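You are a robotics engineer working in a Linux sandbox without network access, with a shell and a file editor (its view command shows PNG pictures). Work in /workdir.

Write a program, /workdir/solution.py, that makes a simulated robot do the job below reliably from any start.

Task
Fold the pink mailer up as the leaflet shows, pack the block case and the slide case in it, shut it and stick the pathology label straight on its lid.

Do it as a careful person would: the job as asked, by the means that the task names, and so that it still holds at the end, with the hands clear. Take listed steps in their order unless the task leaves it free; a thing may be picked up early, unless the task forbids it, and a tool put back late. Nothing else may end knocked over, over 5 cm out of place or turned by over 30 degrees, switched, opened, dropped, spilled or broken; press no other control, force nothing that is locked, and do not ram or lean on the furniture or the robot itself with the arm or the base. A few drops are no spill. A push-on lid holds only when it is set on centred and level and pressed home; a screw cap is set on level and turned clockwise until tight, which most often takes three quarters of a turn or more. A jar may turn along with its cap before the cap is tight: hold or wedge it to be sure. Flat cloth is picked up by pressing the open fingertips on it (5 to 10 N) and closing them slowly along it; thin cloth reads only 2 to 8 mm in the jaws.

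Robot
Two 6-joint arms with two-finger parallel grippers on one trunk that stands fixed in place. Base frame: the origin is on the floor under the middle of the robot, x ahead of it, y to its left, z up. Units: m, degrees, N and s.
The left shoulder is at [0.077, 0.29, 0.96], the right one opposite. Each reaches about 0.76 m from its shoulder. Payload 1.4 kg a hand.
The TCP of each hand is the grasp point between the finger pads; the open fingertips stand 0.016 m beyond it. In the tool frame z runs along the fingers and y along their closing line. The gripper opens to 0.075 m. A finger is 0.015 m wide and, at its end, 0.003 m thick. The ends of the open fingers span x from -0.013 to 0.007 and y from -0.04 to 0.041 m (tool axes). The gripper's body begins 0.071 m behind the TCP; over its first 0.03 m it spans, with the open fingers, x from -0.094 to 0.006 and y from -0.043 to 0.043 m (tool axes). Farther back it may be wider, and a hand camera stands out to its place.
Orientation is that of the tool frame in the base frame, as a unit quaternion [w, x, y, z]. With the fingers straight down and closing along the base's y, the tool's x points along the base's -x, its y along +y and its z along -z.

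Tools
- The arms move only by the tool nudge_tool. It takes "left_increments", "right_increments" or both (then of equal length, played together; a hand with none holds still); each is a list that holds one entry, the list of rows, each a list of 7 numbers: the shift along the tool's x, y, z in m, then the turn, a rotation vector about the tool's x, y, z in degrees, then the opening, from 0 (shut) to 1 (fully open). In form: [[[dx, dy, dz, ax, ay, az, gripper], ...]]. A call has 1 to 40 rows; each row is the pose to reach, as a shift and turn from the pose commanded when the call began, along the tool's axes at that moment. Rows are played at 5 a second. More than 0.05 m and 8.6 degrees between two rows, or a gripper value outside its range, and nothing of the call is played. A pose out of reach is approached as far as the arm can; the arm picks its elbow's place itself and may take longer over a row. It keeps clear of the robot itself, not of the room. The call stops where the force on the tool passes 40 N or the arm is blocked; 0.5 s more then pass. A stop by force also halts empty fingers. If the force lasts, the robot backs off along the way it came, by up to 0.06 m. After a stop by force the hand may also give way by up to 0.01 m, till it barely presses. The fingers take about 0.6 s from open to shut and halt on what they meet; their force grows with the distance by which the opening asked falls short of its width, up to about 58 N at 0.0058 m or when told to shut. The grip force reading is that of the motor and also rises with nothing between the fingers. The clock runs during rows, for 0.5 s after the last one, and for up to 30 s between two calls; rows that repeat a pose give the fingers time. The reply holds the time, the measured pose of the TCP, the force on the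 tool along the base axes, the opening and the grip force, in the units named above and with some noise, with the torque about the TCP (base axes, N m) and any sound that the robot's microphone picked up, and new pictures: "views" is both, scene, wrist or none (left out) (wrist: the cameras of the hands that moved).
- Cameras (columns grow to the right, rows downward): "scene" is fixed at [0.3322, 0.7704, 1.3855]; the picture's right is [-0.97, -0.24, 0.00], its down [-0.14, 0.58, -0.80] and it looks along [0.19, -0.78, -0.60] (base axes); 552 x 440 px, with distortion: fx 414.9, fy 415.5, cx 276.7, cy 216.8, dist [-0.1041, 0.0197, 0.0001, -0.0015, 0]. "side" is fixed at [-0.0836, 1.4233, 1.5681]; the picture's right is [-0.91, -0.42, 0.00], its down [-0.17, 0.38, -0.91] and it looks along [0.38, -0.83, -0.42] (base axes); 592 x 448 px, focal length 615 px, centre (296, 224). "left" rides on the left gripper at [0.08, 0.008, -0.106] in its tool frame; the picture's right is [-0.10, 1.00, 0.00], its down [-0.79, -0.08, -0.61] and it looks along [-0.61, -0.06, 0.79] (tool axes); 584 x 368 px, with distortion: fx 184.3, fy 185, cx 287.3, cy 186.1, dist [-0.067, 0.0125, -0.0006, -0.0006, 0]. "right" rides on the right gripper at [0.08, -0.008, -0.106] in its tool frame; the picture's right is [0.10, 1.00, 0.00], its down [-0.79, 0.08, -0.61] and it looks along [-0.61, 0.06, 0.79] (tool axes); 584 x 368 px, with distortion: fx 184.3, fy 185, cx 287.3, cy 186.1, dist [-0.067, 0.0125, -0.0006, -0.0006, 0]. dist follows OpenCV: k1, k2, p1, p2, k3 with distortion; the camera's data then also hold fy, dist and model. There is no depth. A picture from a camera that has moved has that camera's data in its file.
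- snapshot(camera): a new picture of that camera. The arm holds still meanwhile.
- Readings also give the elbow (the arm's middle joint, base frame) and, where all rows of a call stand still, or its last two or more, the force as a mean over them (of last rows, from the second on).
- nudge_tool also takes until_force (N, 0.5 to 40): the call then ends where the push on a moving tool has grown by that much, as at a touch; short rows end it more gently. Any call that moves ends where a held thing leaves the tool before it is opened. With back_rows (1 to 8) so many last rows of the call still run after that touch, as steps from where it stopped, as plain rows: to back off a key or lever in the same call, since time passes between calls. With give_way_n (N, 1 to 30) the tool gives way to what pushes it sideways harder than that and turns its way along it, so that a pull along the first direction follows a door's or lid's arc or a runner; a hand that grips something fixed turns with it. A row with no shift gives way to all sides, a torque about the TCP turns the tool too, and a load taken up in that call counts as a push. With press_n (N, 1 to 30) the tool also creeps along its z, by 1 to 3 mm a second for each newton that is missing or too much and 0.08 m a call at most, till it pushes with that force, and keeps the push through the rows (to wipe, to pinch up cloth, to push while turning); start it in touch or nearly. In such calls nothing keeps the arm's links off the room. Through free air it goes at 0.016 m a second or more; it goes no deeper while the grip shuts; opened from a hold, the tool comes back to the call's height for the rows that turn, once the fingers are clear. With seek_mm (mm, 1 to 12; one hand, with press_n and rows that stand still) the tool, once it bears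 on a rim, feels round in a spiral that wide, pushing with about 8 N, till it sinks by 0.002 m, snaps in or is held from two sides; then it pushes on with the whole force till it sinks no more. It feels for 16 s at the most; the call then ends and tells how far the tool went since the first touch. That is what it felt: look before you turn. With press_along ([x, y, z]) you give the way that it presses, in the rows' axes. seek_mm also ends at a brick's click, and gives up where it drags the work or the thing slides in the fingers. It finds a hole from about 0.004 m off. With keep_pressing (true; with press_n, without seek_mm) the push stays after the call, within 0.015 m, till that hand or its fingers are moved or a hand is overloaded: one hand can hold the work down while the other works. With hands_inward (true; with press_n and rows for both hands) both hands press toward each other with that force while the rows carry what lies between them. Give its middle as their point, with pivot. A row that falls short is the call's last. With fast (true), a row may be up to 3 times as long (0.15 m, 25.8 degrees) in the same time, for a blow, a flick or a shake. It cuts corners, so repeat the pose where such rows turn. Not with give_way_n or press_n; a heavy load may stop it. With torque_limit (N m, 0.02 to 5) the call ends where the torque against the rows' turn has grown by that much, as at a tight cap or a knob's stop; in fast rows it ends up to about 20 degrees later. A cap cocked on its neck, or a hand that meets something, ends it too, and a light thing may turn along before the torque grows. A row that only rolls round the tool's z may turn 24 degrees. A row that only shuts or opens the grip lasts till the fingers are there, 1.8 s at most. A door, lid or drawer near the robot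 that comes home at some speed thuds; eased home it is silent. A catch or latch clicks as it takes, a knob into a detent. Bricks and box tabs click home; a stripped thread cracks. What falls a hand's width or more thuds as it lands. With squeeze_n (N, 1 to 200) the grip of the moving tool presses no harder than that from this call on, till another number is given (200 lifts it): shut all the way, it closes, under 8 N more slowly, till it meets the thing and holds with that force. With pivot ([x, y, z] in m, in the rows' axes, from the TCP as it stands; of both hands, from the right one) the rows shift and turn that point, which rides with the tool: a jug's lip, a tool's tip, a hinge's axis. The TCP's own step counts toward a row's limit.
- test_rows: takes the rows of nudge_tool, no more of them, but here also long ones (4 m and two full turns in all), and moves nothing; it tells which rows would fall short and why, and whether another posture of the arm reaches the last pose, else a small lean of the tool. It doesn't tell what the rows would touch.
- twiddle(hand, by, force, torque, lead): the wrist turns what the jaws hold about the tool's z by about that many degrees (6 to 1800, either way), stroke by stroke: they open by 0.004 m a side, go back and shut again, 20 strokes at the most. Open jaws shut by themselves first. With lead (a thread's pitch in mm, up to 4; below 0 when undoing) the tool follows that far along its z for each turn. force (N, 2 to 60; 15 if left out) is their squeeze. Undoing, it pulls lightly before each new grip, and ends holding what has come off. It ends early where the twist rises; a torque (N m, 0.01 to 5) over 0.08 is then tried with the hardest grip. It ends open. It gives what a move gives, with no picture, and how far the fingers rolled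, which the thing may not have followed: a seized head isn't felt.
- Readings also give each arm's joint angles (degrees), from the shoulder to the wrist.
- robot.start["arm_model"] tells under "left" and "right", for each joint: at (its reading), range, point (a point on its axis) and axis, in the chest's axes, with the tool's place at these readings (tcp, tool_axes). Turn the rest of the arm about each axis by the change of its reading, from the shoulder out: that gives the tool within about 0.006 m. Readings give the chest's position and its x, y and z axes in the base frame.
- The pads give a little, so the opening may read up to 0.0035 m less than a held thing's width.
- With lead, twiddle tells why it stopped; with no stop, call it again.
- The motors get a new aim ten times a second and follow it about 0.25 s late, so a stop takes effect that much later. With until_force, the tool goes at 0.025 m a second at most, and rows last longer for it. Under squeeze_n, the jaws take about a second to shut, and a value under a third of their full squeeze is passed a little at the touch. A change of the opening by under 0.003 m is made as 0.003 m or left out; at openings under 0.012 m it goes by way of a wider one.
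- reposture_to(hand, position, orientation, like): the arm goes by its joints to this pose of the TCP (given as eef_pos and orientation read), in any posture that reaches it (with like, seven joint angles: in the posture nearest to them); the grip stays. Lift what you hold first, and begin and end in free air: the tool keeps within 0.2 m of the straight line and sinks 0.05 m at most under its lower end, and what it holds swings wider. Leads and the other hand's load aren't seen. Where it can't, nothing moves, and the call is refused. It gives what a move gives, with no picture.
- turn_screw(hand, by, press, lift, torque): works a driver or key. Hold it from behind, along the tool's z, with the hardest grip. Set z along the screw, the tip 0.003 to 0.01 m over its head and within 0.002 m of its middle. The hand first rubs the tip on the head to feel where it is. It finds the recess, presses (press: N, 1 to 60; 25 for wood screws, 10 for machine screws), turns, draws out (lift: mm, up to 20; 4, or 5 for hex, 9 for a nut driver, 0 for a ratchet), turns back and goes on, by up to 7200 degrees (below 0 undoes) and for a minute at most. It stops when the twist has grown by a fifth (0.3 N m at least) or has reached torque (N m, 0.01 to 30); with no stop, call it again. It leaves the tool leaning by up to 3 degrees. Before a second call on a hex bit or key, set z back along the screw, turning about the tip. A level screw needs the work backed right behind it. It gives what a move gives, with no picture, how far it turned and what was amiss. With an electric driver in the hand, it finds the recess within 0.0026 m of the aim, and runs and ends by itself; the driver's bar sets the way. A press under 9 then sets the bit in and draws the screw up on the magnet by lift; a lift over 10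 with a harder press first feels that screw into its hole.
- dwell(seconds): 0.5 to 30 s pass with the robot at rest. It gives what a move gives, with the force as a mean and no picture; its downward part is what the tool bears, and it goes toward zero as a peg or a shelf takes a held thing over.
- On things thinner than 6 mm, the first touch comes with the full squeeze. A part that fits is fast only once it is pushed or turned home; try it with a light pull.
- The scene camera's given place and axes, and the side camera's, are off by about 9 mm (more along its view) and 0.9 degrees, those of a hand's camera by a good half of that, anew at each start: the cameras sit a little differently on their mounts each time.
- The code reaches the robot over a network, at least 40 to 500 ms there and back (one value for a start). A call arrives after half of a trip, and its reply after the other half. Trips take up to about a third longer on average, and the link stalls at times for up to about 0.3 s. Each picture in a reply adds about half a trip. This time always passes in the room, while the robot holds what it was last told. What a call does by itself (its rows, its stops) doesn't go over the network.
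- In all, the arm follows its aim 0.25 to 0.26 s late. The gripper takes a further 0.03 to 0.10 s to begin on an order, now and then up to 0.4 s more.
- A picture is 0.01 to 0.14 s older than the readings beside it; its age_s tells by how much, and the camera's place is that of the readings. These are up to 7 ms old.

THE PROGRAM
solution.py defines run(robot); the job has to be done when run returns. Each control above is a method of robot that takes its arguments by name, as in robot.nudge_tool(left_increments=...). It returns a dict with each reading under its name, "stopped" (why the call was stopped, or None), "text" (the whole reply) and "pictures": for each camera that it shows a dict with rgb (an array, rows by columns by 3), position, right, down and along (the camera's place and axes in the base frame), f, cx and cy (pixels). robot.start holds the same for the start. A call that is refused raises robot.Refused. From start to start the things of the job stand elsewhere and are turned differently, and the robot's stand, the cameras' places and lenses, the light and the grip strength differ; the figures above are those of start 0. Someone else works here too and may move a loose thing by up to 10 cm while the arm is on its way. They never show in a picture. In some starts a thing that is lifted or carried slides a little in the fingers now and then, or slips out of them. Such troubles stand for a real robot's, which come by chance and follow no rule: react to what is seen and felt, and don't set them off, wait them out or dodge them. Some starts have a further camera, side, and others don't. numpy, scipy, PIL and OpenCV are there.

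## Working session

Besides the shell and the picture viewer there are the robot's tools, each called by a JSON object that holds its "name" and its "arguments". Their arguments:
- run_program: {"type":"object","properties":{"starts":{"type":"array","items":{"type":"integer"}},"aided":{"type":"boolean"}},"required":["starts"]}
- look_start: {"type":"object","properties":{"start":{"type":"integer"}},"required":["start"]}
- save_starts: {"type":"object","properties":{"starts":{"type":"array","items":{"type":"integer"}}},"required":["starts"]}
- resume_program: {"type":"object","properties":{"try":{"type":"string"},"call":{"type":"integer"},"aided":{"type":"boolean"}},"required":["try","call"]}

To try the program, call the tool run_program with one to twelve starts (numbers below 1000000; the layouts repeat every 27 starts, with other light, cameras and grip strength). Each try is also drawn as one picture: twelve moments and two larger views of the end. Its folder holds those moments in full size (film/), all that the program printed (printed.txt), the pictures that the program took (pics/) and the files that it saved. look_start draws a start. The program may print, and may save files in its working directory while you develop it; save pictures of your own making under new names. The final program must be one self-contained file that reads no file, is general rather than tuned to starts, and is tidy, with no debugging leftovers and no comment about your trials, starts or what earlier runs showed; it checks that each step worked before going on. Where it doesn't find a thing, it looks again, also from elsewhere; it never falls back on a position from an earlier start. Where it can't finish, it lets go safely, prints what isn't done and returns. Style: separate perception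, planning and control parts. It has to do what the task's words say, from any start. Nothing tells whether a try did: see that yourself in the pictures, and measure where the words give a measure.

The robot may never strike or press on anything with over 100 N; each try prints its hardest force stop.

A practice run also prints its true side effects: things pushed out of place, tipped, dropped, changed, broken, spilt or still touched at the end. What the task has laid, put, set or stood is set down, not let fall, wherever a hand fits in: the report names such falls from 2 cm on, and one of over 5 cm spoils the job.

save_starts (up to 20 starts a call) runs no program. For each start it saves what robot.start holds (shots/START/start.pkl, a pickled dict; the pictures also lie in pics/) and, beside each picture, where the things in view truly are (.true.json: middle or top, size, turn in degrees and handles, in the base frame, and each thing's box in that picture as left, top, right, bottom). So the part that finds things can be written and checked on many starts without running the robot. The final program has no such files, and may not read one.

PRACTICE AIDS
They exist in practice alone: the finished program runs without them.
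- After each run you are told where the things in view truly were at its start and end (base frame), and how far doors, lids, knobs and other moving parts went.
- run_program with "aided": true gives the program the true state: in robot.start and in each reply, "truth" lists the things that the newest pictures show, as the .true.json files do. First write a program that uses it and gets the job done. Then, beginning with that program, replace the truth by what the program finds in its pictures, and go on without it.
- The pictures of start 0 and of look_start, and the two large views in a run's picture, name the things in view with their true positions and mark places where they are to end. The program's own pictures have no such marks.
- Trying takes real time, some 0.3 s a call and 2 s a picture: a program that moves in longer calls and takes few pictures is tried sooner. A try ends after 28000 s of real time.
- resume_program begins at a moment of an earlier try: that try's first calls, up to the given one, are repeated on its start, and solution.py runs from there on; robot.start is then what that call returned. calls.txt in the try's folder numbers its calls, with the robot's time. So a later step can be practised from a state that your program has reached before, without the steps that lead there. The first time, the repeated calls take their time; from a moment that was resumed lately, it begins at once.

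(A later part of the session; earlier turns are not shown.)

View /workdir/v/a.png

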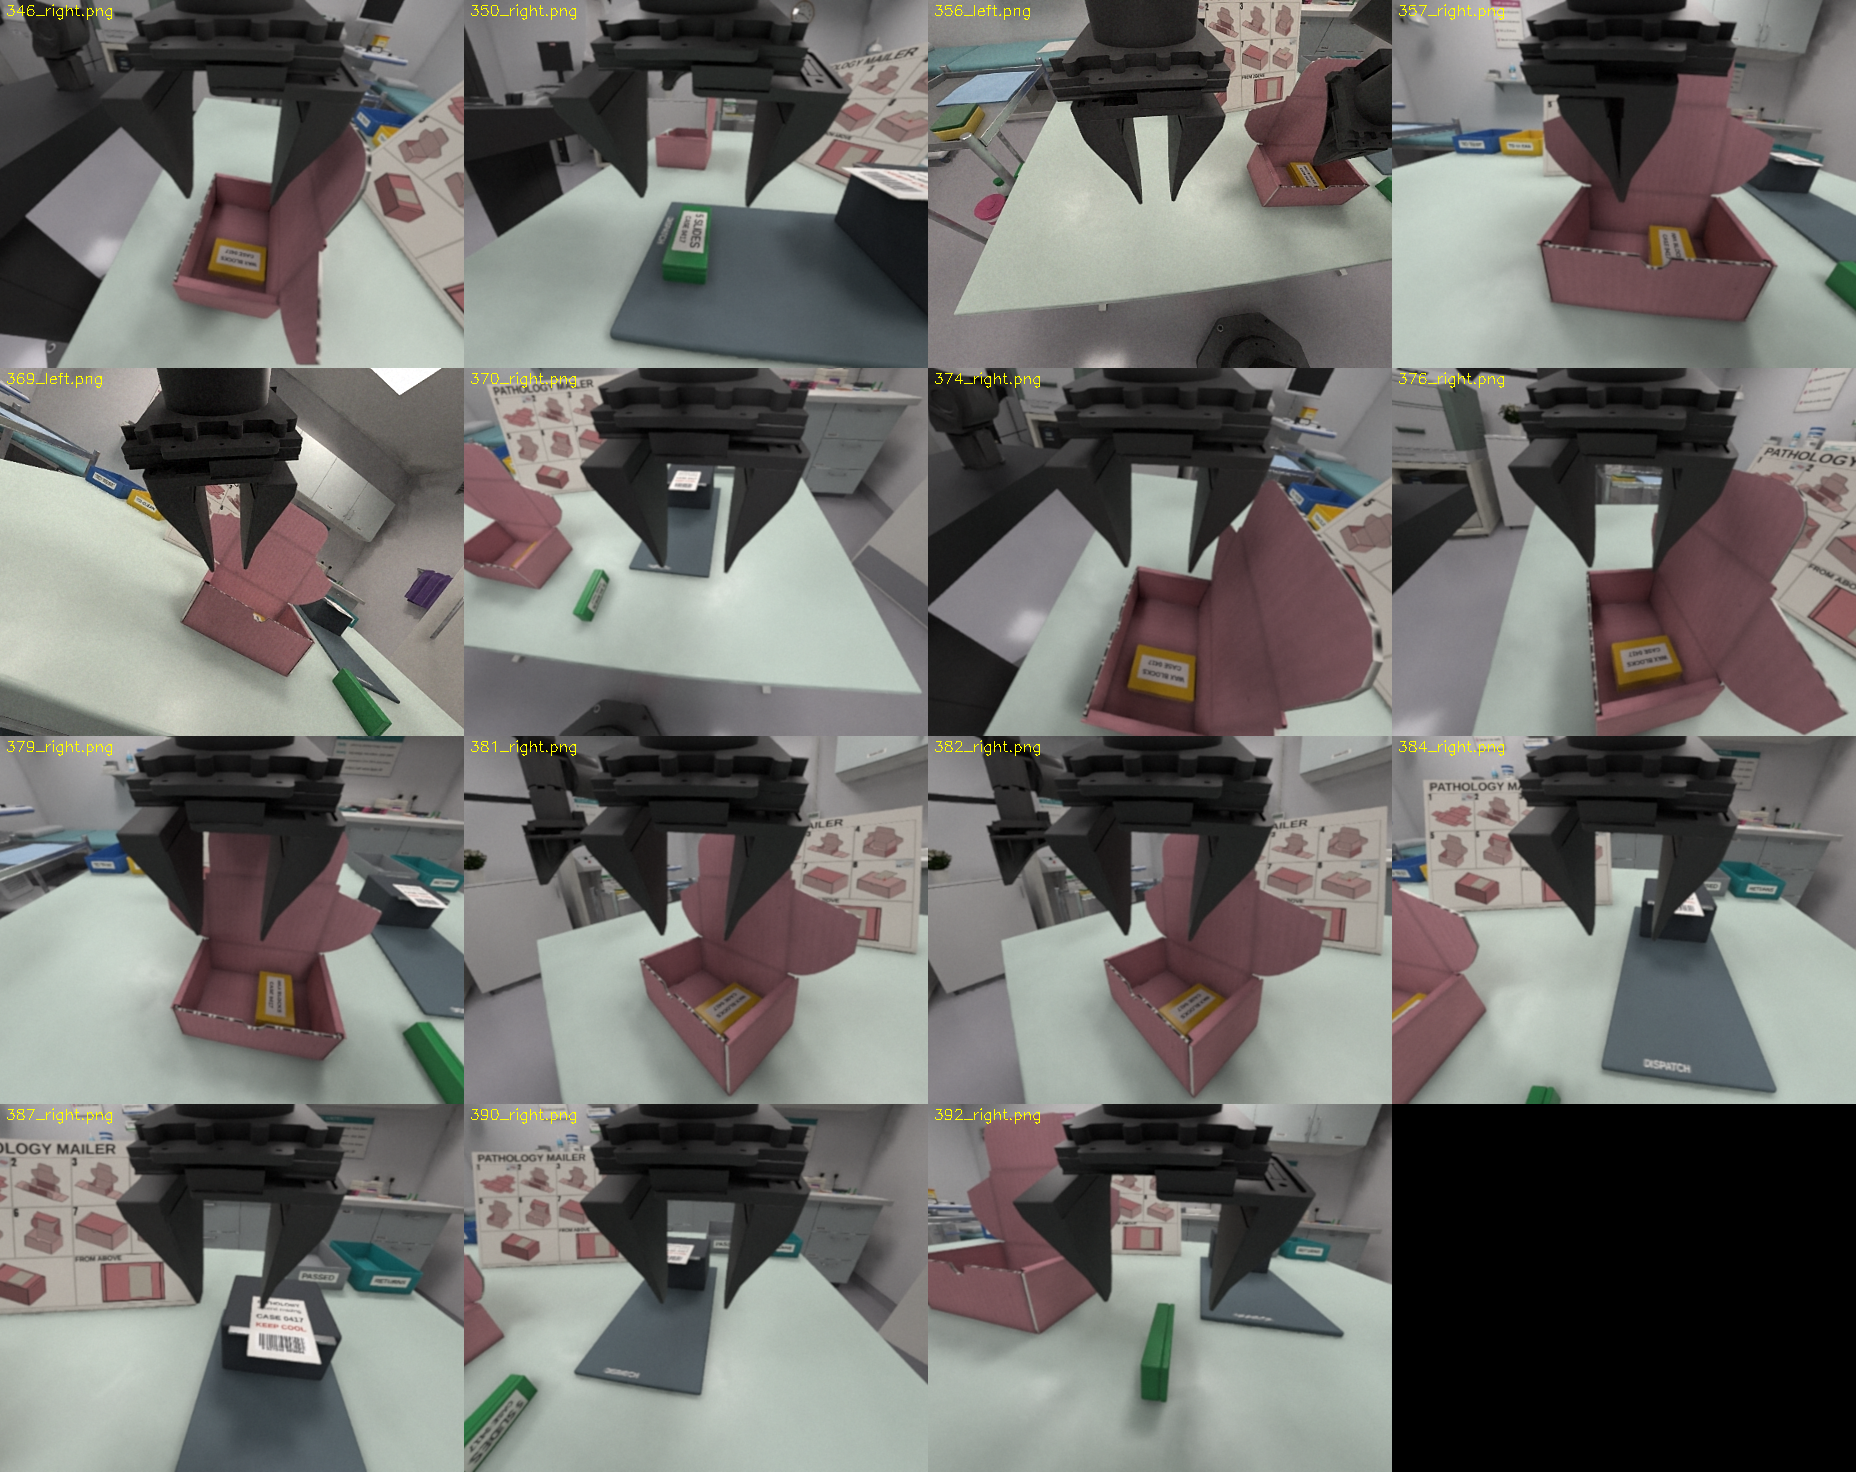

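```bash
cd /workdir; cat > dev/ends.py <<'E'
import sys,glob,cv2,numpy as np
ims=[]
for r in sorted(glob.glob(f'/workdir/runs/{sys.argv[1]}_*')):
    f=sorted(glob.glob(r+'/pics/*.png'),key=lambda f:int(f.split('/')[-1].split('_')[0]))[-1]
    im=cv2.imread(f)[::-1,::-1][130:368,130:454].copy(); cv2.putText(im,r.split('start')[-1],(5,18),0,.6,(0,255,255),2); ims.append(im)
while len(ims)%4: ims.append(ims[0]*0)
cv2.imwrite('/workdir/v/a.png',np.vstack([np.hstack(ims[i:i+4]) for i in range(0,len(ims),4)]))
E
python3 dev/ends.py 086
```

```text
(no output)
```

View /workdir/v/a.png

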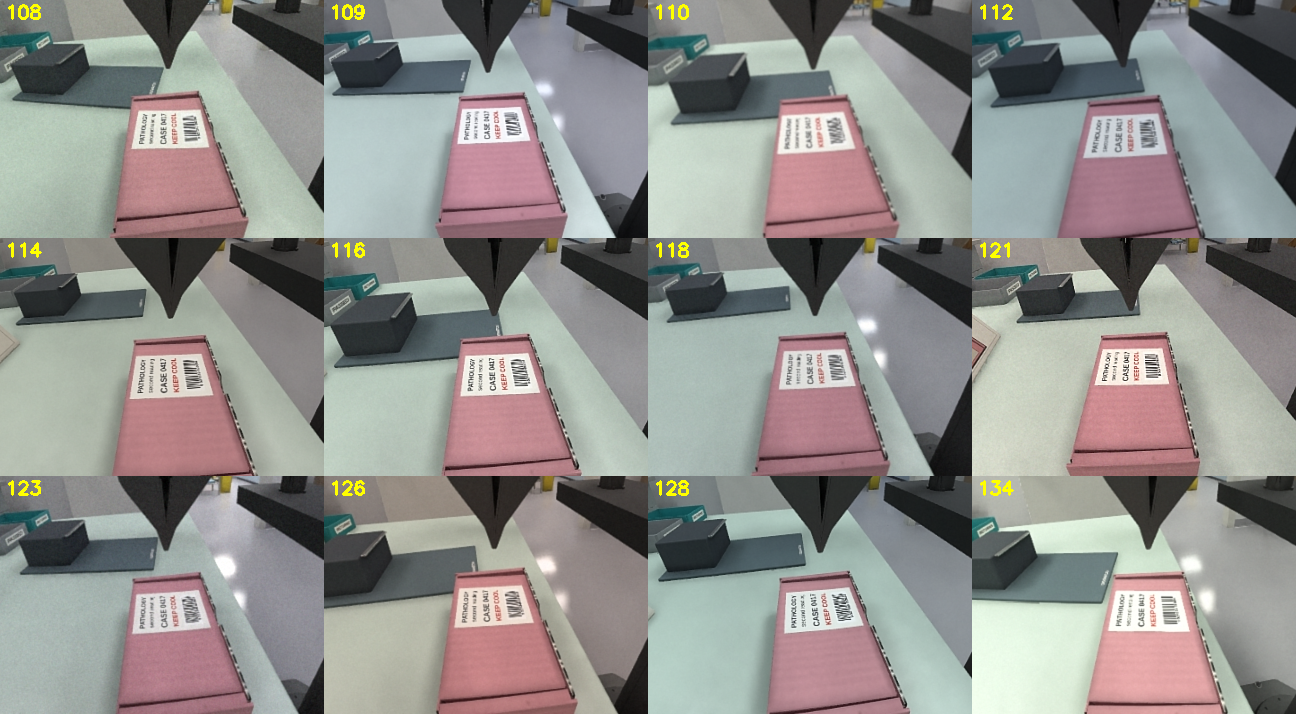

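{"name": "run_program", "arguments": {"starts": [111,113,115,117,119,120,122,124,125,127,129,130]}}

```text
start 111: the program ran to its end; ended at 1007 s after 424 calls; force stops 0; side effects: none; picture: runs/087_start111/film.png
truly, at the start (base frame, m): pink mailer middle [0.431, 0.208, 0.741], turned -58.0 degrees; block case middle [0.554, -0.137, 0.758], turned -96.0 degrees; pink mailer inside top [0.434, 0.211, 0.743], turned -58.0 degrees; slide case middle [0.482, -0.129, 0.757], turned -96.0 degrees; pathology label middle [0.654, -0.148, 0.823], turned -96.0 degrees; pink mailer front wall middle [0.361, 0.165, 0.741], turned to 0.0 degrees (shut 90.0, open 0.0); pink mailer left front ear middle [0.308, 0.252, 0.741], turned to -0.0 degrees (shut 90.0, open 0.0); pink mailer left outer wall middle [0.37, 0.306, 0.741], turned to -0.0 degrees (shut 90.0, open 0.0); pink mailer left wall top middle [0.351, 0.335, 0.741], turned to -0.0 degrees (shut 90.0, open 0.0); pink mailer right front ear middle [0.417, 0.078, 0.741], turned to -0.0 degrees (shut 90.0, open 0.0); pink mailer back wall middle [0.502, 0.253, 0.741], turned to -0.0 degrees (shut 90.0, open 0.0); pink mailer right outer wall middle [0.492, 0.111, 0.741], turned to -0.0 degrees (shut 90.0, open 0.0); pink mailer left back ear middle [0.446, 0.339, 0.741], turned to 0.0 degrees (shut 90.0, open 0.0); pink mailer left inner wall middle [0.333, 0.364, 0.741], turned to -0.0 degrees (shut 90.0, open 0.0); pink mailer right wall top middle [0.511, 0.082, 0.741], turned to -0.0 degrees (shut 90.0, open 0.0); pink mailer right back ear middle [0.555, 0.165, 0.741], turned to 0.0 degrees (shut 90.0, open 0.0)
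truly, at the end (base frame, m): pink mailer middle [0.424, 0.074, 0.741], turned -89.0 degrees; block case middle [0.437, 0.043, 0.753], turned -177.0 degrees; pink mailer inside top [0.428, 0.074, 0.743], turned -89.0 degrees; slide case middle [0.43, 0.1, 0.752], turned -175.0 degrees; pathology label middle [0.427, 0.055, 0.804], turned -90.0 degrees; pink mailer left wall top middle [0.423, 0.154, 0.805], turned to 82.6 degrees (shut 90.0, open 0.0); pink mailer left front ear middle [0.394, 0.154, 0.772], turned to 89.5 degrees (shut 90.0, open 0.0); pink mailer left outer wall middle [0.423, 0.157, 0.773], turned to 89.6 degrees (shut 90.0, open 0.0); pink mailer left inner wall middle [0.423, 0.15, 0.775], turned to 96.7 degrees (shut 90.0, open 0.0); pink mailer left lid wing middle [0.424, 0.142, 0.78], turned to 100.4 degrees (shut 90.0, open 0.0); pink mailer left back ear middle [0.451, 0.154, 0.771], turned to 89.5 degrees (shut 90.0, open 0.0); pink mailer front wall middle [0.372, 0.073, 0.773], turned to 89.2 degrees (shut 90.0, open 0.0); pink mailer tuck flap middle [0.375, 0.073, 0.772], turned to 88.1 degrees (shut 90.0, open 0.0); pink mailer lid middle [0.424, 0.074, 0.802], turned to 91.5 degrees (shut 90.0, open 0.0); pink mailer back wall middle [0.475, 0.075, 0.773], turned to 91.2 degrees (shut 90.0, open 0.0); pink mailer right wall top middle [0.425, -0.006, 0.805], turned to 83.8 degrees (shut 90.0, open 0.0)
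truly, parts that move: pink mailer front wall turns from 90 (shut) to 0 (open) degrees: 0 at the start, 0 to 145.2 on the way, 89.2 at the end; pink mailer left front ear turns from 90 (shut) to 0 (open) degrees: -0 at the start, -25 to 158.4 on the way, 89.5 at the end; pink mailer left outer wall turns from 90 (shut) to 0 (open) degrees: -0 at the start, -0 to 90.4 on the way, 89.6 at the end; pink mailer left wall top turns from 90 (shut) to 0 (open) degrees: -0 at the start, -0 to 98.2 on the way, 82.6 at the end; pink mailer right front ear turns from 90 (shut) to 0 (open) degrees: -0 at the start, -24.3 to 158.9 on the way, 89.5 at the end; pink mailer back wall turns from 90 (shut) to 0 (open) degrees: -0 at the start, -0 to 91.2 on the way, 91.2 at the end; pink mailer right outer wall turns from 90 (shut) to 0 (open) degrees: -0 at the start, -0 to 90.6 on the way, 89.6 at the end; pink mailer left back ear turns from 90 (shut) to 0 (open) degrees: 0 at the start, 0 to 171.1 on the way, 89.5 at the end

start 113: the program ran to its end; ended at 1055 s after 427 calls; force stops 0; side effects: none; picture: runs/087_start113/film.png
truly, at the start (base frame, m): pink mailer middle [0.383, -0.009, 0.741], turned -105.0 degrees; block case middle [0.532, -0.299, 0.758], turned -90.0 degrees; pink mailer inside top [0.387, -0.01, 0.743], turned -105.0 degrees; slide case middle [0.46, -0.299, 0.757], turned -90.0 degrees; pathology label middle [0.633, -0.298, 0.823], turned -90.0 degrees; pink mailer front wall middle [0.303, 0.013, 0.741], turned to 0.0 degrees (shut 90.0, open 0.0); pink mailer right front ear middle [0.277, -0.086, 0.741], turned to -0.0 degrees (shut 90.0, open 0.0); pink mailer left front ear middle [0.332, 0.112, 0.741], turned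 to -0.0 degrees (shut 90.0, open 0.0); pink mailer right outer wall middle [0.353, -0.12, 0.741], turned to -0.0 degrees (shut 90.0, open 0.0); pink mailer right inner wall middle [0.335, -0.186, 0.741], turned to -0.0 degrees (shut 90.0, open 0.0); pink mailer left outer wall middle [0.414, 0.102, 0.741], turned to -0.0 degrees (shut 90.0, open 0.0); pink mailer right wall top middle [0.344, -0.153, 0.741], turned to -0.0 degrees (shut 90.0, open 0.0); pink mailer left wall top middle [0.423, 0.136, 0.741], turned to -0.0 degrees (shut 90.0, open 0.0); pink mailer back wall middle [0.463, -0.031, 0.741], turned to -0.0 degrees (shut 90.0, open 0.0); pink mailer right back ear middle [0.435, -0.129, 0.741], turned to 0.0 degrees (shut 90.0, open 0.0); pink mailer left inner wall middle [0.432, 0.168, 0.741], turned to -0.0 degrees (shut 90.0, open 0.0)
truly, at the end (base frame, m): pink mailer middle [0.438, 0.046, 0.741], turned -94.0 degrees; block case middle [0.443, 0.014, 0.753], turned 178.0 degrees; pink mailer inside top [0.442, 0.045, 0.743], turned -94.0 degrees; slide case middle [0.444, 0.074, 0.752], turned 178.0 degrees; pathology label middle [0.435, 0.019, 0.804], turned -96.0 degrees; pink mailer left wall top middle [0.443, 0.126, 0.805], turned to 81.6 degrees (shut 90.0, open 0.0); pink mailer left front ear middle [0.414, 0.128, 0.772], turned to 89.5 degrees (shut 90.0, open 0.0); pink mailer left outer wall middle [0.443, 0.129, 0.773], turned to 89.6 degrees (shut 90.0, open 0.0); pink mailer left inner wall middle [0.443, 0.122, 0.775], turned to 97.7 degrees (shut 90.0, open 0.0); pink mailer left lid wing middle [0.443, 0.113, 0.78], turned to 101.3 degrees (shut 90.0, open 0.0); pink mailer left back ear middle [0.471, 0.124, 0.771], turned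 to 89.5 degrees (shut 90.0, open 0.0); dispatch board middle [0.582, -0.298, 0.744], turned -90.0 degrees; pink mailer front wall middle [0.386, 0.049, 0.773], turned to 89.2 degrees (shut 90.0, open 0.0); pink mailer tuck flap middle [0.389, 0.049, 0.772], turned to 88.1 degrees (shut 90.0, open 0.0); pink mailer right wall top middle [0.432, -0.034, 0.805], turned to 81.1 degrees (shut 90.0, open 0.0); pink mailer lid middle [0.438, 0.046, 0.802], turned to 91.5 degrees (shut 90.0, open 0.0)
truly, parts that move: pink mailer front wall turns from 90 (shut) to 0 (open) degrees: 0 at the start, 0 to 143.5 on the way, 89.2 at the end; pink mailer right front ear turns from 90 (shut) to 0 (open) degrees: -0 at the start, -19.6 to 159.3 on the way, 89.5 at the end; pink mailer left front ear turns from 90 (shut) to 0 (open) degrees: -0 at the start, -23.7 to 157.7 on the way, 89.5 at the end; pink mailer right outer wall turns from 90 (shut) to 0 (open) degrees: -0 at the start, -0 to 90.6 on the way, 89.6 at the end; pink mailer right inner wall turns from 90 (shut) to 0 (open) degrees: -0 at the start, -1.6 to 100 on the way, 98.2 at the end; pink mailer left outer wall turns from 90 (shut) to 0 (open) degrees: -0 at the start, -0 to 90.4 on the way, 89.6 at the end; pink mailer right wall top turns from 90 (shut) to 0 (open) degrees: -0 at the start, -0 to 98.4 on the way, 81.1 at the end; pink mailer left wall top turns from 90 (shut) to 0 (open) degrees: -0 at the start, -0 to 98.2 on the way, 81.6 at the end

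start 115: the program ran to its end; ended at 1291 s after 488 calls; force stops 0; side effects: none; picture: runs/087_start115/film.png
truly, at the start (base frame, m): pink mailer middle [0.344, 0.199, 0.741], turned -131.0 degrees; block case middle [0.474, -0.135, 0.758], turned -91.0 degrees; pink mailer inside top [0.347, 0.196, 0.743], turned -131.0 degrees; slide case middle [0.402, -0.134, 0.757], turned -91.0 degrees; pathology label middle [0.574, -0.137, 0.823], turned -91.0 degrees; pink mailer right lid wing middle [0.404, 0.019, 0.741], turned to 0.0 degrees (shut 90.0, open 0.0); pink mailer front wall middle [0.282, 0.254, 0.741], turned to 0.0 degrees (shut 90.0, open 0.0); pink mailer right front ear middle [0.215, 0.176, 0.741], turned to -0.0 degrees (shut 90.0, open 0.0); pink mailer right outer wall middle [0.268, 0.113, 0.741], turned to -0.0 degrees (shut 90.0, open 0.0); pink mailer right back ear middle [0.337, 0.068, 0.741], turned to 0.0 degrees (shut 90.0, open 0.0); pink mailer right wall top middle [0.245, 0.087, 0.741], turned to -0.0 degrees (shut 90.0, open 0.0); pink mailer right inner wall middle [0.222, 0.061, 0.741], turned to -0.0 degrees (shut 90.0, open 0.0); pink mailer back wall middle [0.406, 0.144, 0.741], turned to -0.0 degrees (shut 90.0, open 0.0); dispatch board middle [0.524, -0.136, 0.744], turned -91.0 degrees; pink mailer left front ear middle [0.35, 0.33, 0.741], turned to -0.0 degrees (shut 90.0, open 0.0); pink mailer left outer wall middle [0.42, 0.285, 0.741], turned to -0.0 degrees (shut 90.0, open 0.0)
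truly, at the end (base frame, m): pink mailer middle [0.436, 0.068, 0.741], turned -91.0 degrees; block case middle [0.444, 0.04, 0.753], turned 180.0 degrees; pink mailer inside top [0.44, 0.068, 0.743], turned -91.0 degrees; slide case middle [0.443, 0.098, 0.752], turned -179.0 degrees; pathology label middle [0.437, 0.049, 0.804], turned -94.0 degrees; pink mailer left wall top middle [0.437, 0.148, 0.805], turned to 81.7 degrees (shut 90.0, open 0.0); pink mailer left front ear middle [0.408, 0.148, 0.772], turned to 89.5 degrees (shut 90.0, open 0.0); pink mailer left outer wall middle [0.437, 0.151, 0.773], turned to 89.6 degrees (shut 90.0, open 0.0); pink mailer left inner wall middle [0.437, 0.144, 0.775], turned to 97.6 degrees (shut 90.0, open 0.0); pink mailer left lid wing middle [0.439, 0.135, 0.78], turned to 101.2 degrees (shut 90.0, open 0.0); pink mailer left back ear middle [0.466, 0.148, 0.771], turned to 89.5 degrees (shut 90.0, open 0.0); pink mailer front wall middle [0.385, 0.068, 0.773], turned to 89.2 degrees (shut 90.0, open 0.0); pink mailer lid middle [0.437, 0.068, 0.802], turned to 91.5 degrees (shut 90.0, open 0.0); pink mailer tuck flap middle [0.388, 0.068, 0.772], turned to 88.1 degrees (shut 90.0, open 0.0); pink mailer back wall middle [0.487, 0.067, 0.773], turned to 91.2 degrees (shut 90.0, open 0.0); dispatch board middle [0.524, -0.136, 0.744], turned -91.0 degrees
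truly, parts that move: pink mailer right lid wing turns from 90 (shut) to 0 (open) degrees: 0 at the start, 0 to 168.3 on the way, 98.4 at the end; pink mailer front wall turns from 90 (shut) to 0 (open) degrees: 0 at the start, 0 to 146.1 on the way, 89.2 at the end; pink mailer right front ear turns from 90 (shut) to 0 (open) degrees: -0 at the start, -26.9 to 162 on the way, 89.5 at the end; pink mailer right outer wall turns from 90 (shut) to 0 (open) degrees: -0 at the start, -0.5 to 90.6 on the way, 89.6 at the end; pink mailer right back ear turns from 90 (shut) to 0 (open) degrees: 0 at the start, 0 to 165.8 on the way, 89.5 at the end; pink mailer right wall top turns from 90 (shut) to 0 (open) degrees: -0 at the start, -0 to 94.2 on the way, 81.5 at the end; pink mailer right inner wall turns from 90 (shut) to 0 (open) degrees: -0 at the start, -0 to 110 on the way, 97.8 at the end; pink mailer back wall turns from 90 (shut) to 0 (open) degrees: -0 at the start, -0 to 91.2 on the way, 91.2 at the end

start 117: the program ran to its end; ended at 606 s after 308 calls; force stops 0; side effects: none; picture: runs/087_start117/film.png
truly, at the start (base frame, m): pink mailer middle [0.484, 0.245, 0.741], turned -58.0 degrees; block case middle [0.637, -0.127, 0.758], turned -98.0 degrees; pink mailer inside top [0.488, 0.247, 0.743], turned -58.0 degrees; slide case middle [0.565, -0.117, 0.757], turned -98.0 degrees; pathology label middle [0.736, -0.141, 0.823], turned -98.0 degrees; pink mailer left front ear middle [0.361, 0.289, 0.741], turned to -0.0 degrees (shut 90.0, open 0.0); pink mailer front wall middle [0.414, 0.201, 0.741], turned to 0.0 degrees (shut 90.0, open 0.0); pink mailer left outer wall middle [0.424, 0.343, 0.741], turned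 to -0.0 degrees (shut 90.0, open 0.0); pink mailer left wall top middle [0.405, 0.372, 0.741], turned to -0.0 degrees (shut 90.0, open 0.0); pink mailer right front ear middle [0.469, 0.115, 0.741], turned to -0.0 degrees (shut 90.0, open 0.0); pink mailer left inner wall middle [0.387, 0.401, 0.741], turned to -0.0 degrees (shut 90.0, open 0.0); pink mailer left back ear middle [0.499, 0.375, 0.741], turned to 0.0 degrees (shut 90.0, open 0.0); pink mailer right outer wall middle [0.545, 0.147, 0.741], turned to -0.0 degrees (shut 90.0, open 0.0); pink mailer back wall middle [0.555, 0.289, 0.741], turned to -0.0 degrees (shut 90.0, open 0.0); pink mailer right wall top middle [0.563, 0.118, 0.741], turned to -0.0 degrees (shut 90.0, open 0.0); pink mailer right back ear middle [0.607, 0.201, 0.741], turned to 0.0 degrees (shut 90.0, open 0.0)
truly, at the end (base frame, m): pink mailer middle [0.448, 0.114, 0.742], turned -93.0 degrees; block case middle [0.637, -0.127, 0.758], turned -98.0 degrees; pink mailer inside top [0.452, 0.113, 0.743], turned -93.0 degrees; slide case middle [0.565, -0.117, 0.757], turned -98.0 degrees; pathology label middle [0.736, -0.141, 0.823], turned -98.0 degrees; pink mailer left front ear middle [0.419, 0.194, 0.774], turned to 93.0 degrees (shut 90.0, open 0.0); pink mailer left inner wall middle [0.458, 0.297, 0.742], turned to 0.0 degrees (shut 90.0, open 0.0); pink mailer left wall top middle [0.456, 0.263, 0.742], turned to -0.0 degrees (shut 90.0, open 0.0); pink mailer left outer wall middle [0.454, 0.228, 0.742], turned to 0.2 degrees (shut 90.0, open 0.0); pink mailer front wall middle [0.393, 0.116, 0.772], turned to 82.6 degrees (shut 90.0, open 0.0); pink mailer left back ear middle [0.534, 0.187, 0.764], turned to 95.6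 degrees (shut 90.0, open 0.0); pink mailer right front ear middle [0.411, 0.036, 0.774], turned to 91.2 degrees (shut 90.0, open 0.0); pink mailer back wall middle [0.531, 0.109, 0.742], turned to -0.0 degrees (shut 90.0, open 0.0); pink mailer right inner wall middle [0.438, -0.07, 0.742], turned to 0.0 degrees (shut 90.0, open 0.0); pink mailer left lid wing middle [0.617, 0.2, 0.742], turned to 0.3 degrees (shut 90.0, open 0.0); pink mailer right wall top middle [0.44, -0.036, 0.742], turned to -0.0 degrees (shut 90.0, open 0.0)
truly, parts that move: pink mailer left front ear turns from 90 (shut) to 0 (open) degrees: -0 at the start, -29.4 to 158.4 on the way, 93 at the end; pink mailer front wall turns from 90 (shut) to 0 (open) degrees: 0 at the start, 0 to 146.6 on the way, 82.6 at the end; pink mailer left outer wall turns from 90 (shut) to 0 (open) degrees: -0 at the start, -0 to 0.3 on the way, 0.2 at the end; pink mailer left wall top turns from 90 (shut) to 0 (open) degrees: -0 at the start, -0 to -0 on the way, -0 at the end; pink mailer right front ear turns from 90 (shut) to 0 (open) degrees: -0 at the start, -27.9 to 161 on the way, 91.2 at the end; pink mailer left inner wall turns from 90 (shut) to 0 (open) degrees: -0 at the start, -0 to -0 on the way, 0 at the end; pink mailer left back ear turns from 90 (shut) to 0 (open) degrees: 0 at the start, 0 to 166.5 on the way, 95.6 at the end; pink mailer right outer wall turns from 90 (shut) to 0 (open) degrees: -0 at the start, -0.1 to 0.8 on the way, 0.5 at the end
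Stopped: bending the right back ear up did not work. Not done: bending the right back ear up, folding the right back ear, making the back and right walls, making the left wall, packing the block case, packing the slide case, folding the tuck flap, folding the right wing, folding the left wing, shutting the lid, peeling the label off, laying the label on the lid, pressing the label down.

start 119: the program ran to its end; ended at 993 s after 437 calls; force stops 0; side effects: none; picture: runs/087_start119/film.png
truly, at the start (base frame, m): pink mailer middle [0.439, 0.167, 0.741], turned -85.0 degrees; block case middle [0.511, -0.188, 0.758], turned -97.0 degrees; pink mailer inside top [0.443, 0.167, 0.743], turned -85.0 degrees; slide case middle [0.44, -0.18, 0.757], turned -97.0 degrees; pathology label middle [0.611, -0.2, 0.823], turned -97.0 degrees; pink mailer front wall middle [0.357, 0.16, 0.741], turned to 0.0 degrees (shut 90.0, open 0.0); pink mailer right front ear middle [0.367, 0.058, 0.741], turned to -0.0 degrees (shut 90.0, open 0.0); pink mailer left front ear middle [0.35, 0.262, 0.741], turned to -0.0 degrees (shut 90.0, open 0.0); pink mailer right outer wall middle [0.449, 0.052, 0.741], turned to -0.0 degrees (shut 90.0, open 0.0); pink mailer right wall top middle [0.452, 0.018, 0.741], turned to -0.0 degrees (shut 90.0, open 0.0); pink mailer left outer wall middle [0.43, 0.281, 0.741], turned to -0.0 degrees (shut 90.0, open 0.0); pink mailer right inner wall middle [0.455, -0.016, 0.741], turned to -0.0 degrees (shut 90.0, open 0.0); dispatch board middle [0.561, -0.194, 0.744], turned -97.0 degrees; pink mailer left wall top middle [0.427, 0.316, 0.741], turned to -0.0 degrees (shut 90.0, open 0.0); pink mailer back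 wall middle [0.522, 0.174, 0.741], turned to -0.0 degrees (shut 90.0, open 0.0); pink mailer right back ear middle [0.529, 0.071, 0.741], turned to 0.0 degrees (shut 90.0, open 0.0)
truly, at the end (base frame, m): pink mailer middle [0.42, 0.037, 0.741], turned -88.0 degrees; block case middle [0.427, 0.008, 0.753], turned -176.0 degrees; pink mailer inside top [0.424, 0.037, 0.743], turned -88.0 degrees; slide case middle [0.425, 0.061, 0.752], turned -177.0 degrees; pathology label middle [0.416, 0.016, 0.804], turned -93.0 degrees; pink mailer left wall top middle [0.417, 0.117, 0.805], turned to 80.7 degrees (shut 90.0, open 0.0); pink mailer left front ear middle [0.388, 0.116, 0.772], turned to 89.5 degrees (shut 90.0, open 0.0); pink mailer left outer wall middle [0.417, 0.12, 0.773], turned to 89.6 degrees (shut 90.0, open 0.0); pink mailer left inner wall middle [0.418, 0.113, 0.775], turned to 98.6 degrees (shut 90.0, open 0.0); pink mailer left lid wing middle [0.419, 0.105, 0.779], turned to 99.7 degrees (shut 90.0, open 0.0); pink mailer left back ear middle [0.446, 0.118, 0.771], turned to 89.5 degrees (shut 90.0, open 0.0); pink mailer right wall top middle [0.422, -0.043, 0.805], turned to 83.0 degrees (shut 90.0, open 0.0); dispatch board middle [0.561, -0.194, 0.744], turned -97.0 degrees; pink mailer right front ear middle [0.393, -0.044, 0.772], turned to 89.5 degrees (shut 90.0, open 0.0); pink mailer right outer wall middle [0.422, -0.047, 0.773], turned to 89.6 degrees (shut 90.0, open 0.0); pink mailer right inner wall middle [0.422, -0.04, 0.775], turned to 96.3 degrees (shut 90.0, open 0.0)
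truly, parts that move: pink mailer front wall turns from 90 (shut) to 0 (open) degrees: 0 at the start, 0 to 144.3 on the way, 89.2 at the end; pink mailer right front ear turns from 90 (shut) to 0 (open) degrees: -0 at the start, -21.6 to 157 on the way, 89.5 at the end; pink mailer left front ear turns from 90 (shut) to 0 (open) degrees: -0 at the start, -24.4 to 160.1 on the way, 89.5 at the end; pink mailer right outer wall turns from 90 (shut) to 0 (open) degrees: -0 at the start, -0 to 90.6 on the way, 89.6 at the end; pink mailer right wall top turns from 90 (shut) to 0 (open) degrees: -0 at the start, -0.1 to 98 on the way, 83 at the end; pink mailer left outer wall turns from 90 (shut) to 0 (open) degrees: -0 at the start, -0 to 90.4 on the way, 89.6 at the end; pink mailer right inner wall turns from 90 (shut) to 0 (open) degrees: -0 at the start, -0 to 110.2 on the way, 96.3 at the end; pink mailer left wall top turns from 90 (shut) to 0 (open) degrees: -0 at the start, -0 to 98.1 on the way, 80.7 at the end

start 120: the program ran to its end; ended at 1035 s after 460 calls; force stops 0; side effects: none; picture: runs/087_start120/film.png
truly, at the start (base frame, m): pink mailer middle [0.377, 0.054, 0.741], turned -109.0 degrees; block case middle [0.556, -0.238, 0.758], turned -97.0 degrees; pink mailer inside top [0.381, 0.052, 0.743], turned -109.0 degrees; slide case middle [0.485, -0.23, 0.757], turned -97.0 degrees; pathology label middle [0.656, -0.25, 0.823], turned -97.0 degrees; pink mailer front wall middle [0.299, 0.08, 0.741], turned to 0.0 degrees (shut 90.0, open 0.0); pink mailer right front ear middle [0.267, -0.017, 0.741], turned to -0.0 degrees (shut 90.0, open 0.0); pink mailer left front ear middle [0.333, 0.177, 0.741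], turned to -0.0 degrees (shut 90.0, open 0.0); pink mailer right outer wall middle [0.34, -0.055, 0.741], turned to -0.0 degrees (shut 90.0, open 0.0); pink mailer right wall top middle [0.329, -0.088, 0.741], turned to -0.0 degrees (shut 90.0, open 0.0); pink mailer left outer wall middle [0.414, 0.162, 0.741], turned to -0.0 degrees (shut 90.0, open 0.0); pink mailer back wall middle [0.456, 0.027, 0.741], turned to -0.0 degrees (shut 90.0, open 0.0); pink mailer right inner wall middle [0.318, -0.12, 0.741], turned to -0.0 degrees (shut 90.0, open 0.0); pink mailer left wall top middle [0.425, 0.195, 0.741], turned to -0.0 degrees (shut 90.0, open 0.0); pink mailer right back ear middle [0.421, -0.07, 0.741], turned to 0.0 degrees (shut 90.0, open 0.0); pink mailer left back ear middle [0.487, 0.124, 0.741], turned to 0.0 degrees (shut 90.0, open 0.0)
truly, at the end (base frame, m): pink mailer middle [0.42, 0.035, 0.741], turned -86.0 degrees; block case middle [0.429, 0.006, 0.753], turned -176.0 degrees; pink mailer inside top [0.424, 0.035, 0.743], turned -86.0 degrees; slide case middle [0.425, 0.061, 0.752], turned -176.0 degrees; pathology label middle [0.418, 0.015, 0.804], turned -88.0 degrees; pink mailer left wall top middle [0.415, 0.115, 0.805], turned to 82.1 degrees (shut 90.0, open 0.0); pink mailer left front ear middle [0.386, 0.113, 0.772], turned to 89.5 degrees (shut 90.0, open 0.0); pink mailer left outer wall middle [0.415, 0.118, 0.773], turned to 89.6 degrees (shut 90.0, open 0.0); pink mailer left inner wall middle [0.415, 0.111, 0.775], turned to 97.2 degrees (shut 90.0, open 0.0); pink mailer left lid wing middle [0.417, 0.102, 0.78], turned to 100.5 degrees (shut 90.0, open 0.0); pink mailer left back ear middle [0.443, 0.116, 0.771],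 turned to 89.5 degrees (shut 90.0, open 0.0); pink mailer right wall top middle [0.425, -0.045, 0.805], turned to 81.5 degrees (shut 90.0, open 0.0); pink mailer right front ear middle [0.396, -0.047, 0.772], turned to 89.5 degrees (shut 90.0, open 0.0); pink mailer right outer wall middle [0.425, -0.049, 0.773], turned to 89.6 degrees (shut 90.0, open 0.0); pink mailer right inner wall middle [0.425, -0.042, 0.775], turned to 97.7 degrees (shut 90.0, open 0.0); pink mailer lid middle [0.42, 0.035, 0.802], turned to 91.5 degrees (shut 90.0, open 0.0)
truly, parts that move: pink mailer front wall turns from 90 (shut) to 0 (open) degrees: 0 at the start, 0 to 145.1 on the way, 89.2 at the end; pink mailer right front ear turns from 90 (shut) to 0 (open) degrees: -0 at the start, -24 to 160.3 on the way, 89.5 at the end; pink mailer left front ear turns from 90 (shut) to 0 (open) degrees: -0 at the start, -25.5 to 157.8 on the way, 89.5 at the end; pink mailer right outer wall turns from 90 (shut) to 0 (open) degrees: -0 at the start, -0.1 to 90.6 on the way, 89.6 at the end; pink mailer right wall top turns from 90 (shut) to 0 (open) degrees: -0 at the start, -0 to 98.5 on the way, 81.5 at the end; pink mailer left outer wall turns from 90 (shut) to 0 (open) degrees: -0 at the start, -0 to 90.4 on the way, 89.6 at the end; pink mailer back wall turns from 90 (shut) to 0 (open) degrees: -0 at the start, -0.1 to 91.2 on the way, 91.2 at the end; pink mailer right inner wall turns from 90 (shut) to 0 (open) degrees: -0 at the start, -1.6 to 100.1 on the way, 97.7 at the end

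start 122: the program ran to its end; ended at 1096 s after 486 calls; force stops 0; side effects: none; picture: runs/087_start122/film.png
truly, at the start (base frame, m): pink mailer middle [0.414, 0.156, 0.741], turned -43.0 degrees; block case middle [0.542, -0.242, 0.758], turned -85.0 degrees; pink mailer inside top [0.416, 0.159, 0.743], turned -43.0 degrees; slide case middle [0.47, -0.248, 0.757], turned -85.0 degrees; pathology label middle [0.642, -0.232, 0.823], turned -85.0 degrees; pink mailer front wall middle [0.358, 0.095, 0.741], turned to 0.0 degrees (shut 90.0, open 0.0); pink mailer left front ear middle [0.283, 0.166, 0.741], turned to -0.0 degrees (shut 90.0, open 0.0); pink mailer left outer wall middle [0.329, 0.234, 0.741], turned to -0.0 degrees (shut 90.0, open 0.0); pink mailer left wall top middle [0.304, 0.258, 0.741], turned to -0.0 degrees (shut 90.0, open 0.0); pink mailer right front ear middle [0.434, 0.027, 0.741], turned to -0.0 degrees (shut 90.0, open 0.0); pink mailer left inner wall middle [0.279, 0.281, 0.741], turned to -0.0 degrees (shut 90.0, open 0.0); pink mailer left back ear middle [0.394, 0.286, 0.741], turned to 0.0 degrees (shut 90.0, open 0.0); pink mailer back wall middle [0.47, 0.217, 0.741], turned to -0.0 degrees (shut 90.0, open 0.0); pink mailer right outer wall middle [0.498, 0.078, 0.741], turned to -0.0 degrees (shut 90.0, open 0.0); pink mailer right wall top middle [0.524, 0.054, 0.741], turned to -0.0 degrees (shut 90.0, open 0.0); pink mailer right back ear middle [0.544, 0.146, 0.741], turned to 0.0 degrees (shut 90.0, open 0.0)
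truly, at the end (base frame, m): pink mailer middle [0.412, 0.021, 0.741], turned -93.0 degrees; block case middle [0.418, -0.008, 0.753], turned 178.0 degrees; pink mailer inside top [0.416, 0.021, 0.743], turned -93.0 degrees; slide case middle [0.421, 0.05, 0.752], turned 178.0 degrees; pathology label middle [0.41, -0.005, 0.804], turned -94.0 degrees; pink mailer left wall top middle [0.416, 0.101, 0.805], turned to 80.6 degrees (shut 90.0, open 0.0); pink mailer left front ear middle [0.387, 0.103, 0.772], turned to 89.5 degrees (shut 90.0, open 0.0); pink mailer left outer wall middle [0.416, 0.105, 0.773], turned to 89.6 degrees (shut 90.0, open 0.0); pink mailer left inner wall middle [0.416, 0.098, 0.775], turned to 98.7 degrees (shut 90.0, open 0.0); pink mailer left lid wing middle [0.417, 0.089, 0.78], turned to 100.4 degrees (shut 90.0, open 0.0); pink mailer left back ear middle [0.444, 0.1, 0.771], turned to 89.5 degrees (shut 90.0, open 0.0); pink mailer right wall top middle [0.409, -0.059, 0.805], turned to 80.5 degrees (shut 90.0, open 0.0); pink mailer right front ear middle [0.379, -0.057, 0.772], turned to 89.5 degrees (shut 90.0, open 0.0); pink mailer right outer wall middle [0.408, -0.062, 0.773], turned to 89.6 degrees (shut 90.0, open 0.0); pink mailer right inner wall middle [0.409, -0.055, 0.775], turned to 98.8 degrees (shut 90.0, open 0.0); pink mailer front wall middle [0.36, 0.024, 0.773], turned to 89.2 degrees (shut 90.0, open 0.0)
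truly, parts that move: pink mailer front wall turns from 90 (shut) to 0 (open) degrees: 0 at the start, 0 to 145.9 on the way, 89.2 at the end; pink mailer left front ear turns from 90 (shut) to 0 (open) degrees: -0 at the start, -27.7 to 157.6 on the way, 89.5 at the end; pink mailer left outer wall turns from 90 (shut) to 0 (open) degrees: -0 at the start, -0 to 90.4 on the way, 89.6 at the end; pink mailer left wall top turns from 90 (shut) to 0 (open) degrees: -0 at the start, -0.1 to 98.2 on the way, 80.6 at the end; pink mailer right front ear turns from 90 (shut) to 0 (open) degrees: -0 at the start, -26.2 to 159.5 on the way, 89.5 at the end; pink mailer left inner wall turns from 90 (shut) to 0 (open) degrees: -0 at the start, -0 to 99.9 on the way, 98.7 at the end; pink mailer left back ear turns from 90 (shut) to 0 (open) degrees: 0 at the start, 0 to 171.8 on the way, 89.5 at the end; pink mailer back wall turns from 90 (shut) to 0 (open) degrees: -0 at the start, -0.2 to 91.2 on the way, 91.2 at the end

start 124: the program ran to its end; ended at 1130 s after 511 calls; force stops 0; side effects: none; picture: runs/087_start124/film.png
truly, at the start (base frame, m): pink mailer middle [0.475, 0.225, 0.741], turned -80.0 degrees; block case middle [0.612, -0.126, 0.758], turned -99.0 degrees; pink mailer inside top [0.479, 0.225, 0.743], turned -80.0 degrees; slide case middle [0.541, -0.115, 0.757], turned -99.0 degrees; pathology label middle [0.712, -0.142, 0.823], turned -99.0 degrees; pink mailer front wall middle [0.394, 0.21, 0.741], turned to 0.0 degrees (shut 90.0, open 0.0); pink mailer right front ear middle [0.412, 0.11, 0.741], turned to -0.0 degrees (shut 90.0, open 0.0); pink mailer left front ear middle [0.377, 0.312, 0.741], turned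 to -0.0 degrees (shut 90.0, open 0.0); pink mailer right outer wall middle [0.495, 0.111, 0.741], turned to -0.0 degrees (shut 90.0, open 0.0); pink mailer left outer wall middle [0.455, 0.338, 0.741], turned to -0.0 degrees (shut 90.0, open 0.0); pink mailer right wall top middle [0.501, 0.077, 0.741], turned to -0.0 degrees (shut 90.0, open 0.0); pink mailer left wall top middle [0.45, 0.372, 0.741], turned to -0.0 degrees (shut 90.0, open 0.0); pink mailer right inner wall middle [0.507, 0.044, 0.741], turned to -0.0 degrees (shut 90.0, open 0.0); pink mailer back wall middle [0.557, 0.239, 0.741], turned to -0.0 degrees (shut 90.0, open 0.0); pink mailer right back ear middle [0.573, 0.138, 0.741], turned to 0.0 degrees (shut 90.0, open 0.0); pink mailer left inner wall middle [0.444, 0.406, 0.741], turned to -0.0 degrees (shut 90.0, open 0.0)
truly, at the end (base frame, m): pink mailer middle [0.426, 0.067, 0.741], turned -90.0 degrees; block case middle [0.438, 0.036, 0.753], turned -175.0 degrees; pink mailer inside top [0.43, 0.067, 0.743], turned -90.0 degrees; slide case middle [0.431, 0.09, 0.752], turned -178.0 degrees; pathology label middle [0.423, 0.049, 0.805], turned -93.0 degrees; pink mailer left wall top middle [0.426, 0.147, 0.805], turned to 81.7 degrees (shut 90.0, open 0.0); pink mailer left front ear middle [0.397, 0.147, 0.772], turned to 89.5 degrees (shut 90.0, open 0.0); pink mailer left outer wall middle [0.426, 0.15, 0.773], turned to 89.6 degrees (shut 90.0, open 0.0); pink mailer left inner wall middle [0.426, 0.143, 0.775], turned to 97.5 degrees (shut 90.0, open 0.0); pink mailer left lid wing middle [0.427, 0.134, 0.78], turned to 100.9 degrees (shut 90.0, open 0.0); pink mailer left back ear middle [0.454, 0.147, 0.771], turned to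 89.5 degrees (shut 90.0, open 0.0); pink mailer front wall middle [0.374, 0.067, 0.773], turned to 89.2 degrees (shut 90.0, open 0.0); pink mailer lid middle [0.426, 0.067, 0.802], turned to 91.5 degrees (shut 90.0, open 0.0); pink mailer tuck flap middle [0.377, 0.067, 0.772], turned to 88.1 degrees (shut 90.0, open 0.0); pink mailer back wall middle [0.477, 0.067, 0.773], turned to 91.2 degrees (shut 90.0, open 0.0); pink mailer right wall top middle [0.426, -0.014, 0.805], turned to 79.9 degrees (shut 90.0, open 0.0)
truly, parts that move: pink mailer front wall turns from 90 (shut) to 0 (open) degrees: 0 at the start, 0 to 144.8 on the way, 89.2 at the end; pink mailer right front ear turns from 90 (shut) to 0 (open) degrees: -0 at the start, -23.2 to 162.7 on the way, 89.5 at the end; pink mailer left front ear turns from 90 (shut) to 0 (open) degrees: -0 at the start, -24.1 to 157.3 on the way, 89.5 at the end; pink mailer right outer wall turns from 90 (shut) to 0 (open) degrees: -0 at the start, -0 to 90.5 on the way, 89.6 at the end; pink mailer left outer wall turns from 90 (shut) to 0 (open) degrees: -0 at the start, -0 to 90.4 on the way, 89.6 at the end; pink mailer right wall top turns from 90 (shut) to 0 (open) degrees: -0 at the start, -0 to 98.2 on the way, 79.9 at the end; pink mailer left wall top turns from 90 (shut) to 0 (open) degrees: -0 at the start, -0 to 98.6 on the way, 81.7 at the end; pink mailer right inner wall turns from 90 (shut) to 0 (open) degrees: -0 at the start, -1.6 to 110.4 on the way, 99.3 at the end

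start 125: the program ran to its end; ended at 1066 s after 505 calls; force stops 0; side effects: none; picture: runs/087_start125/film.png
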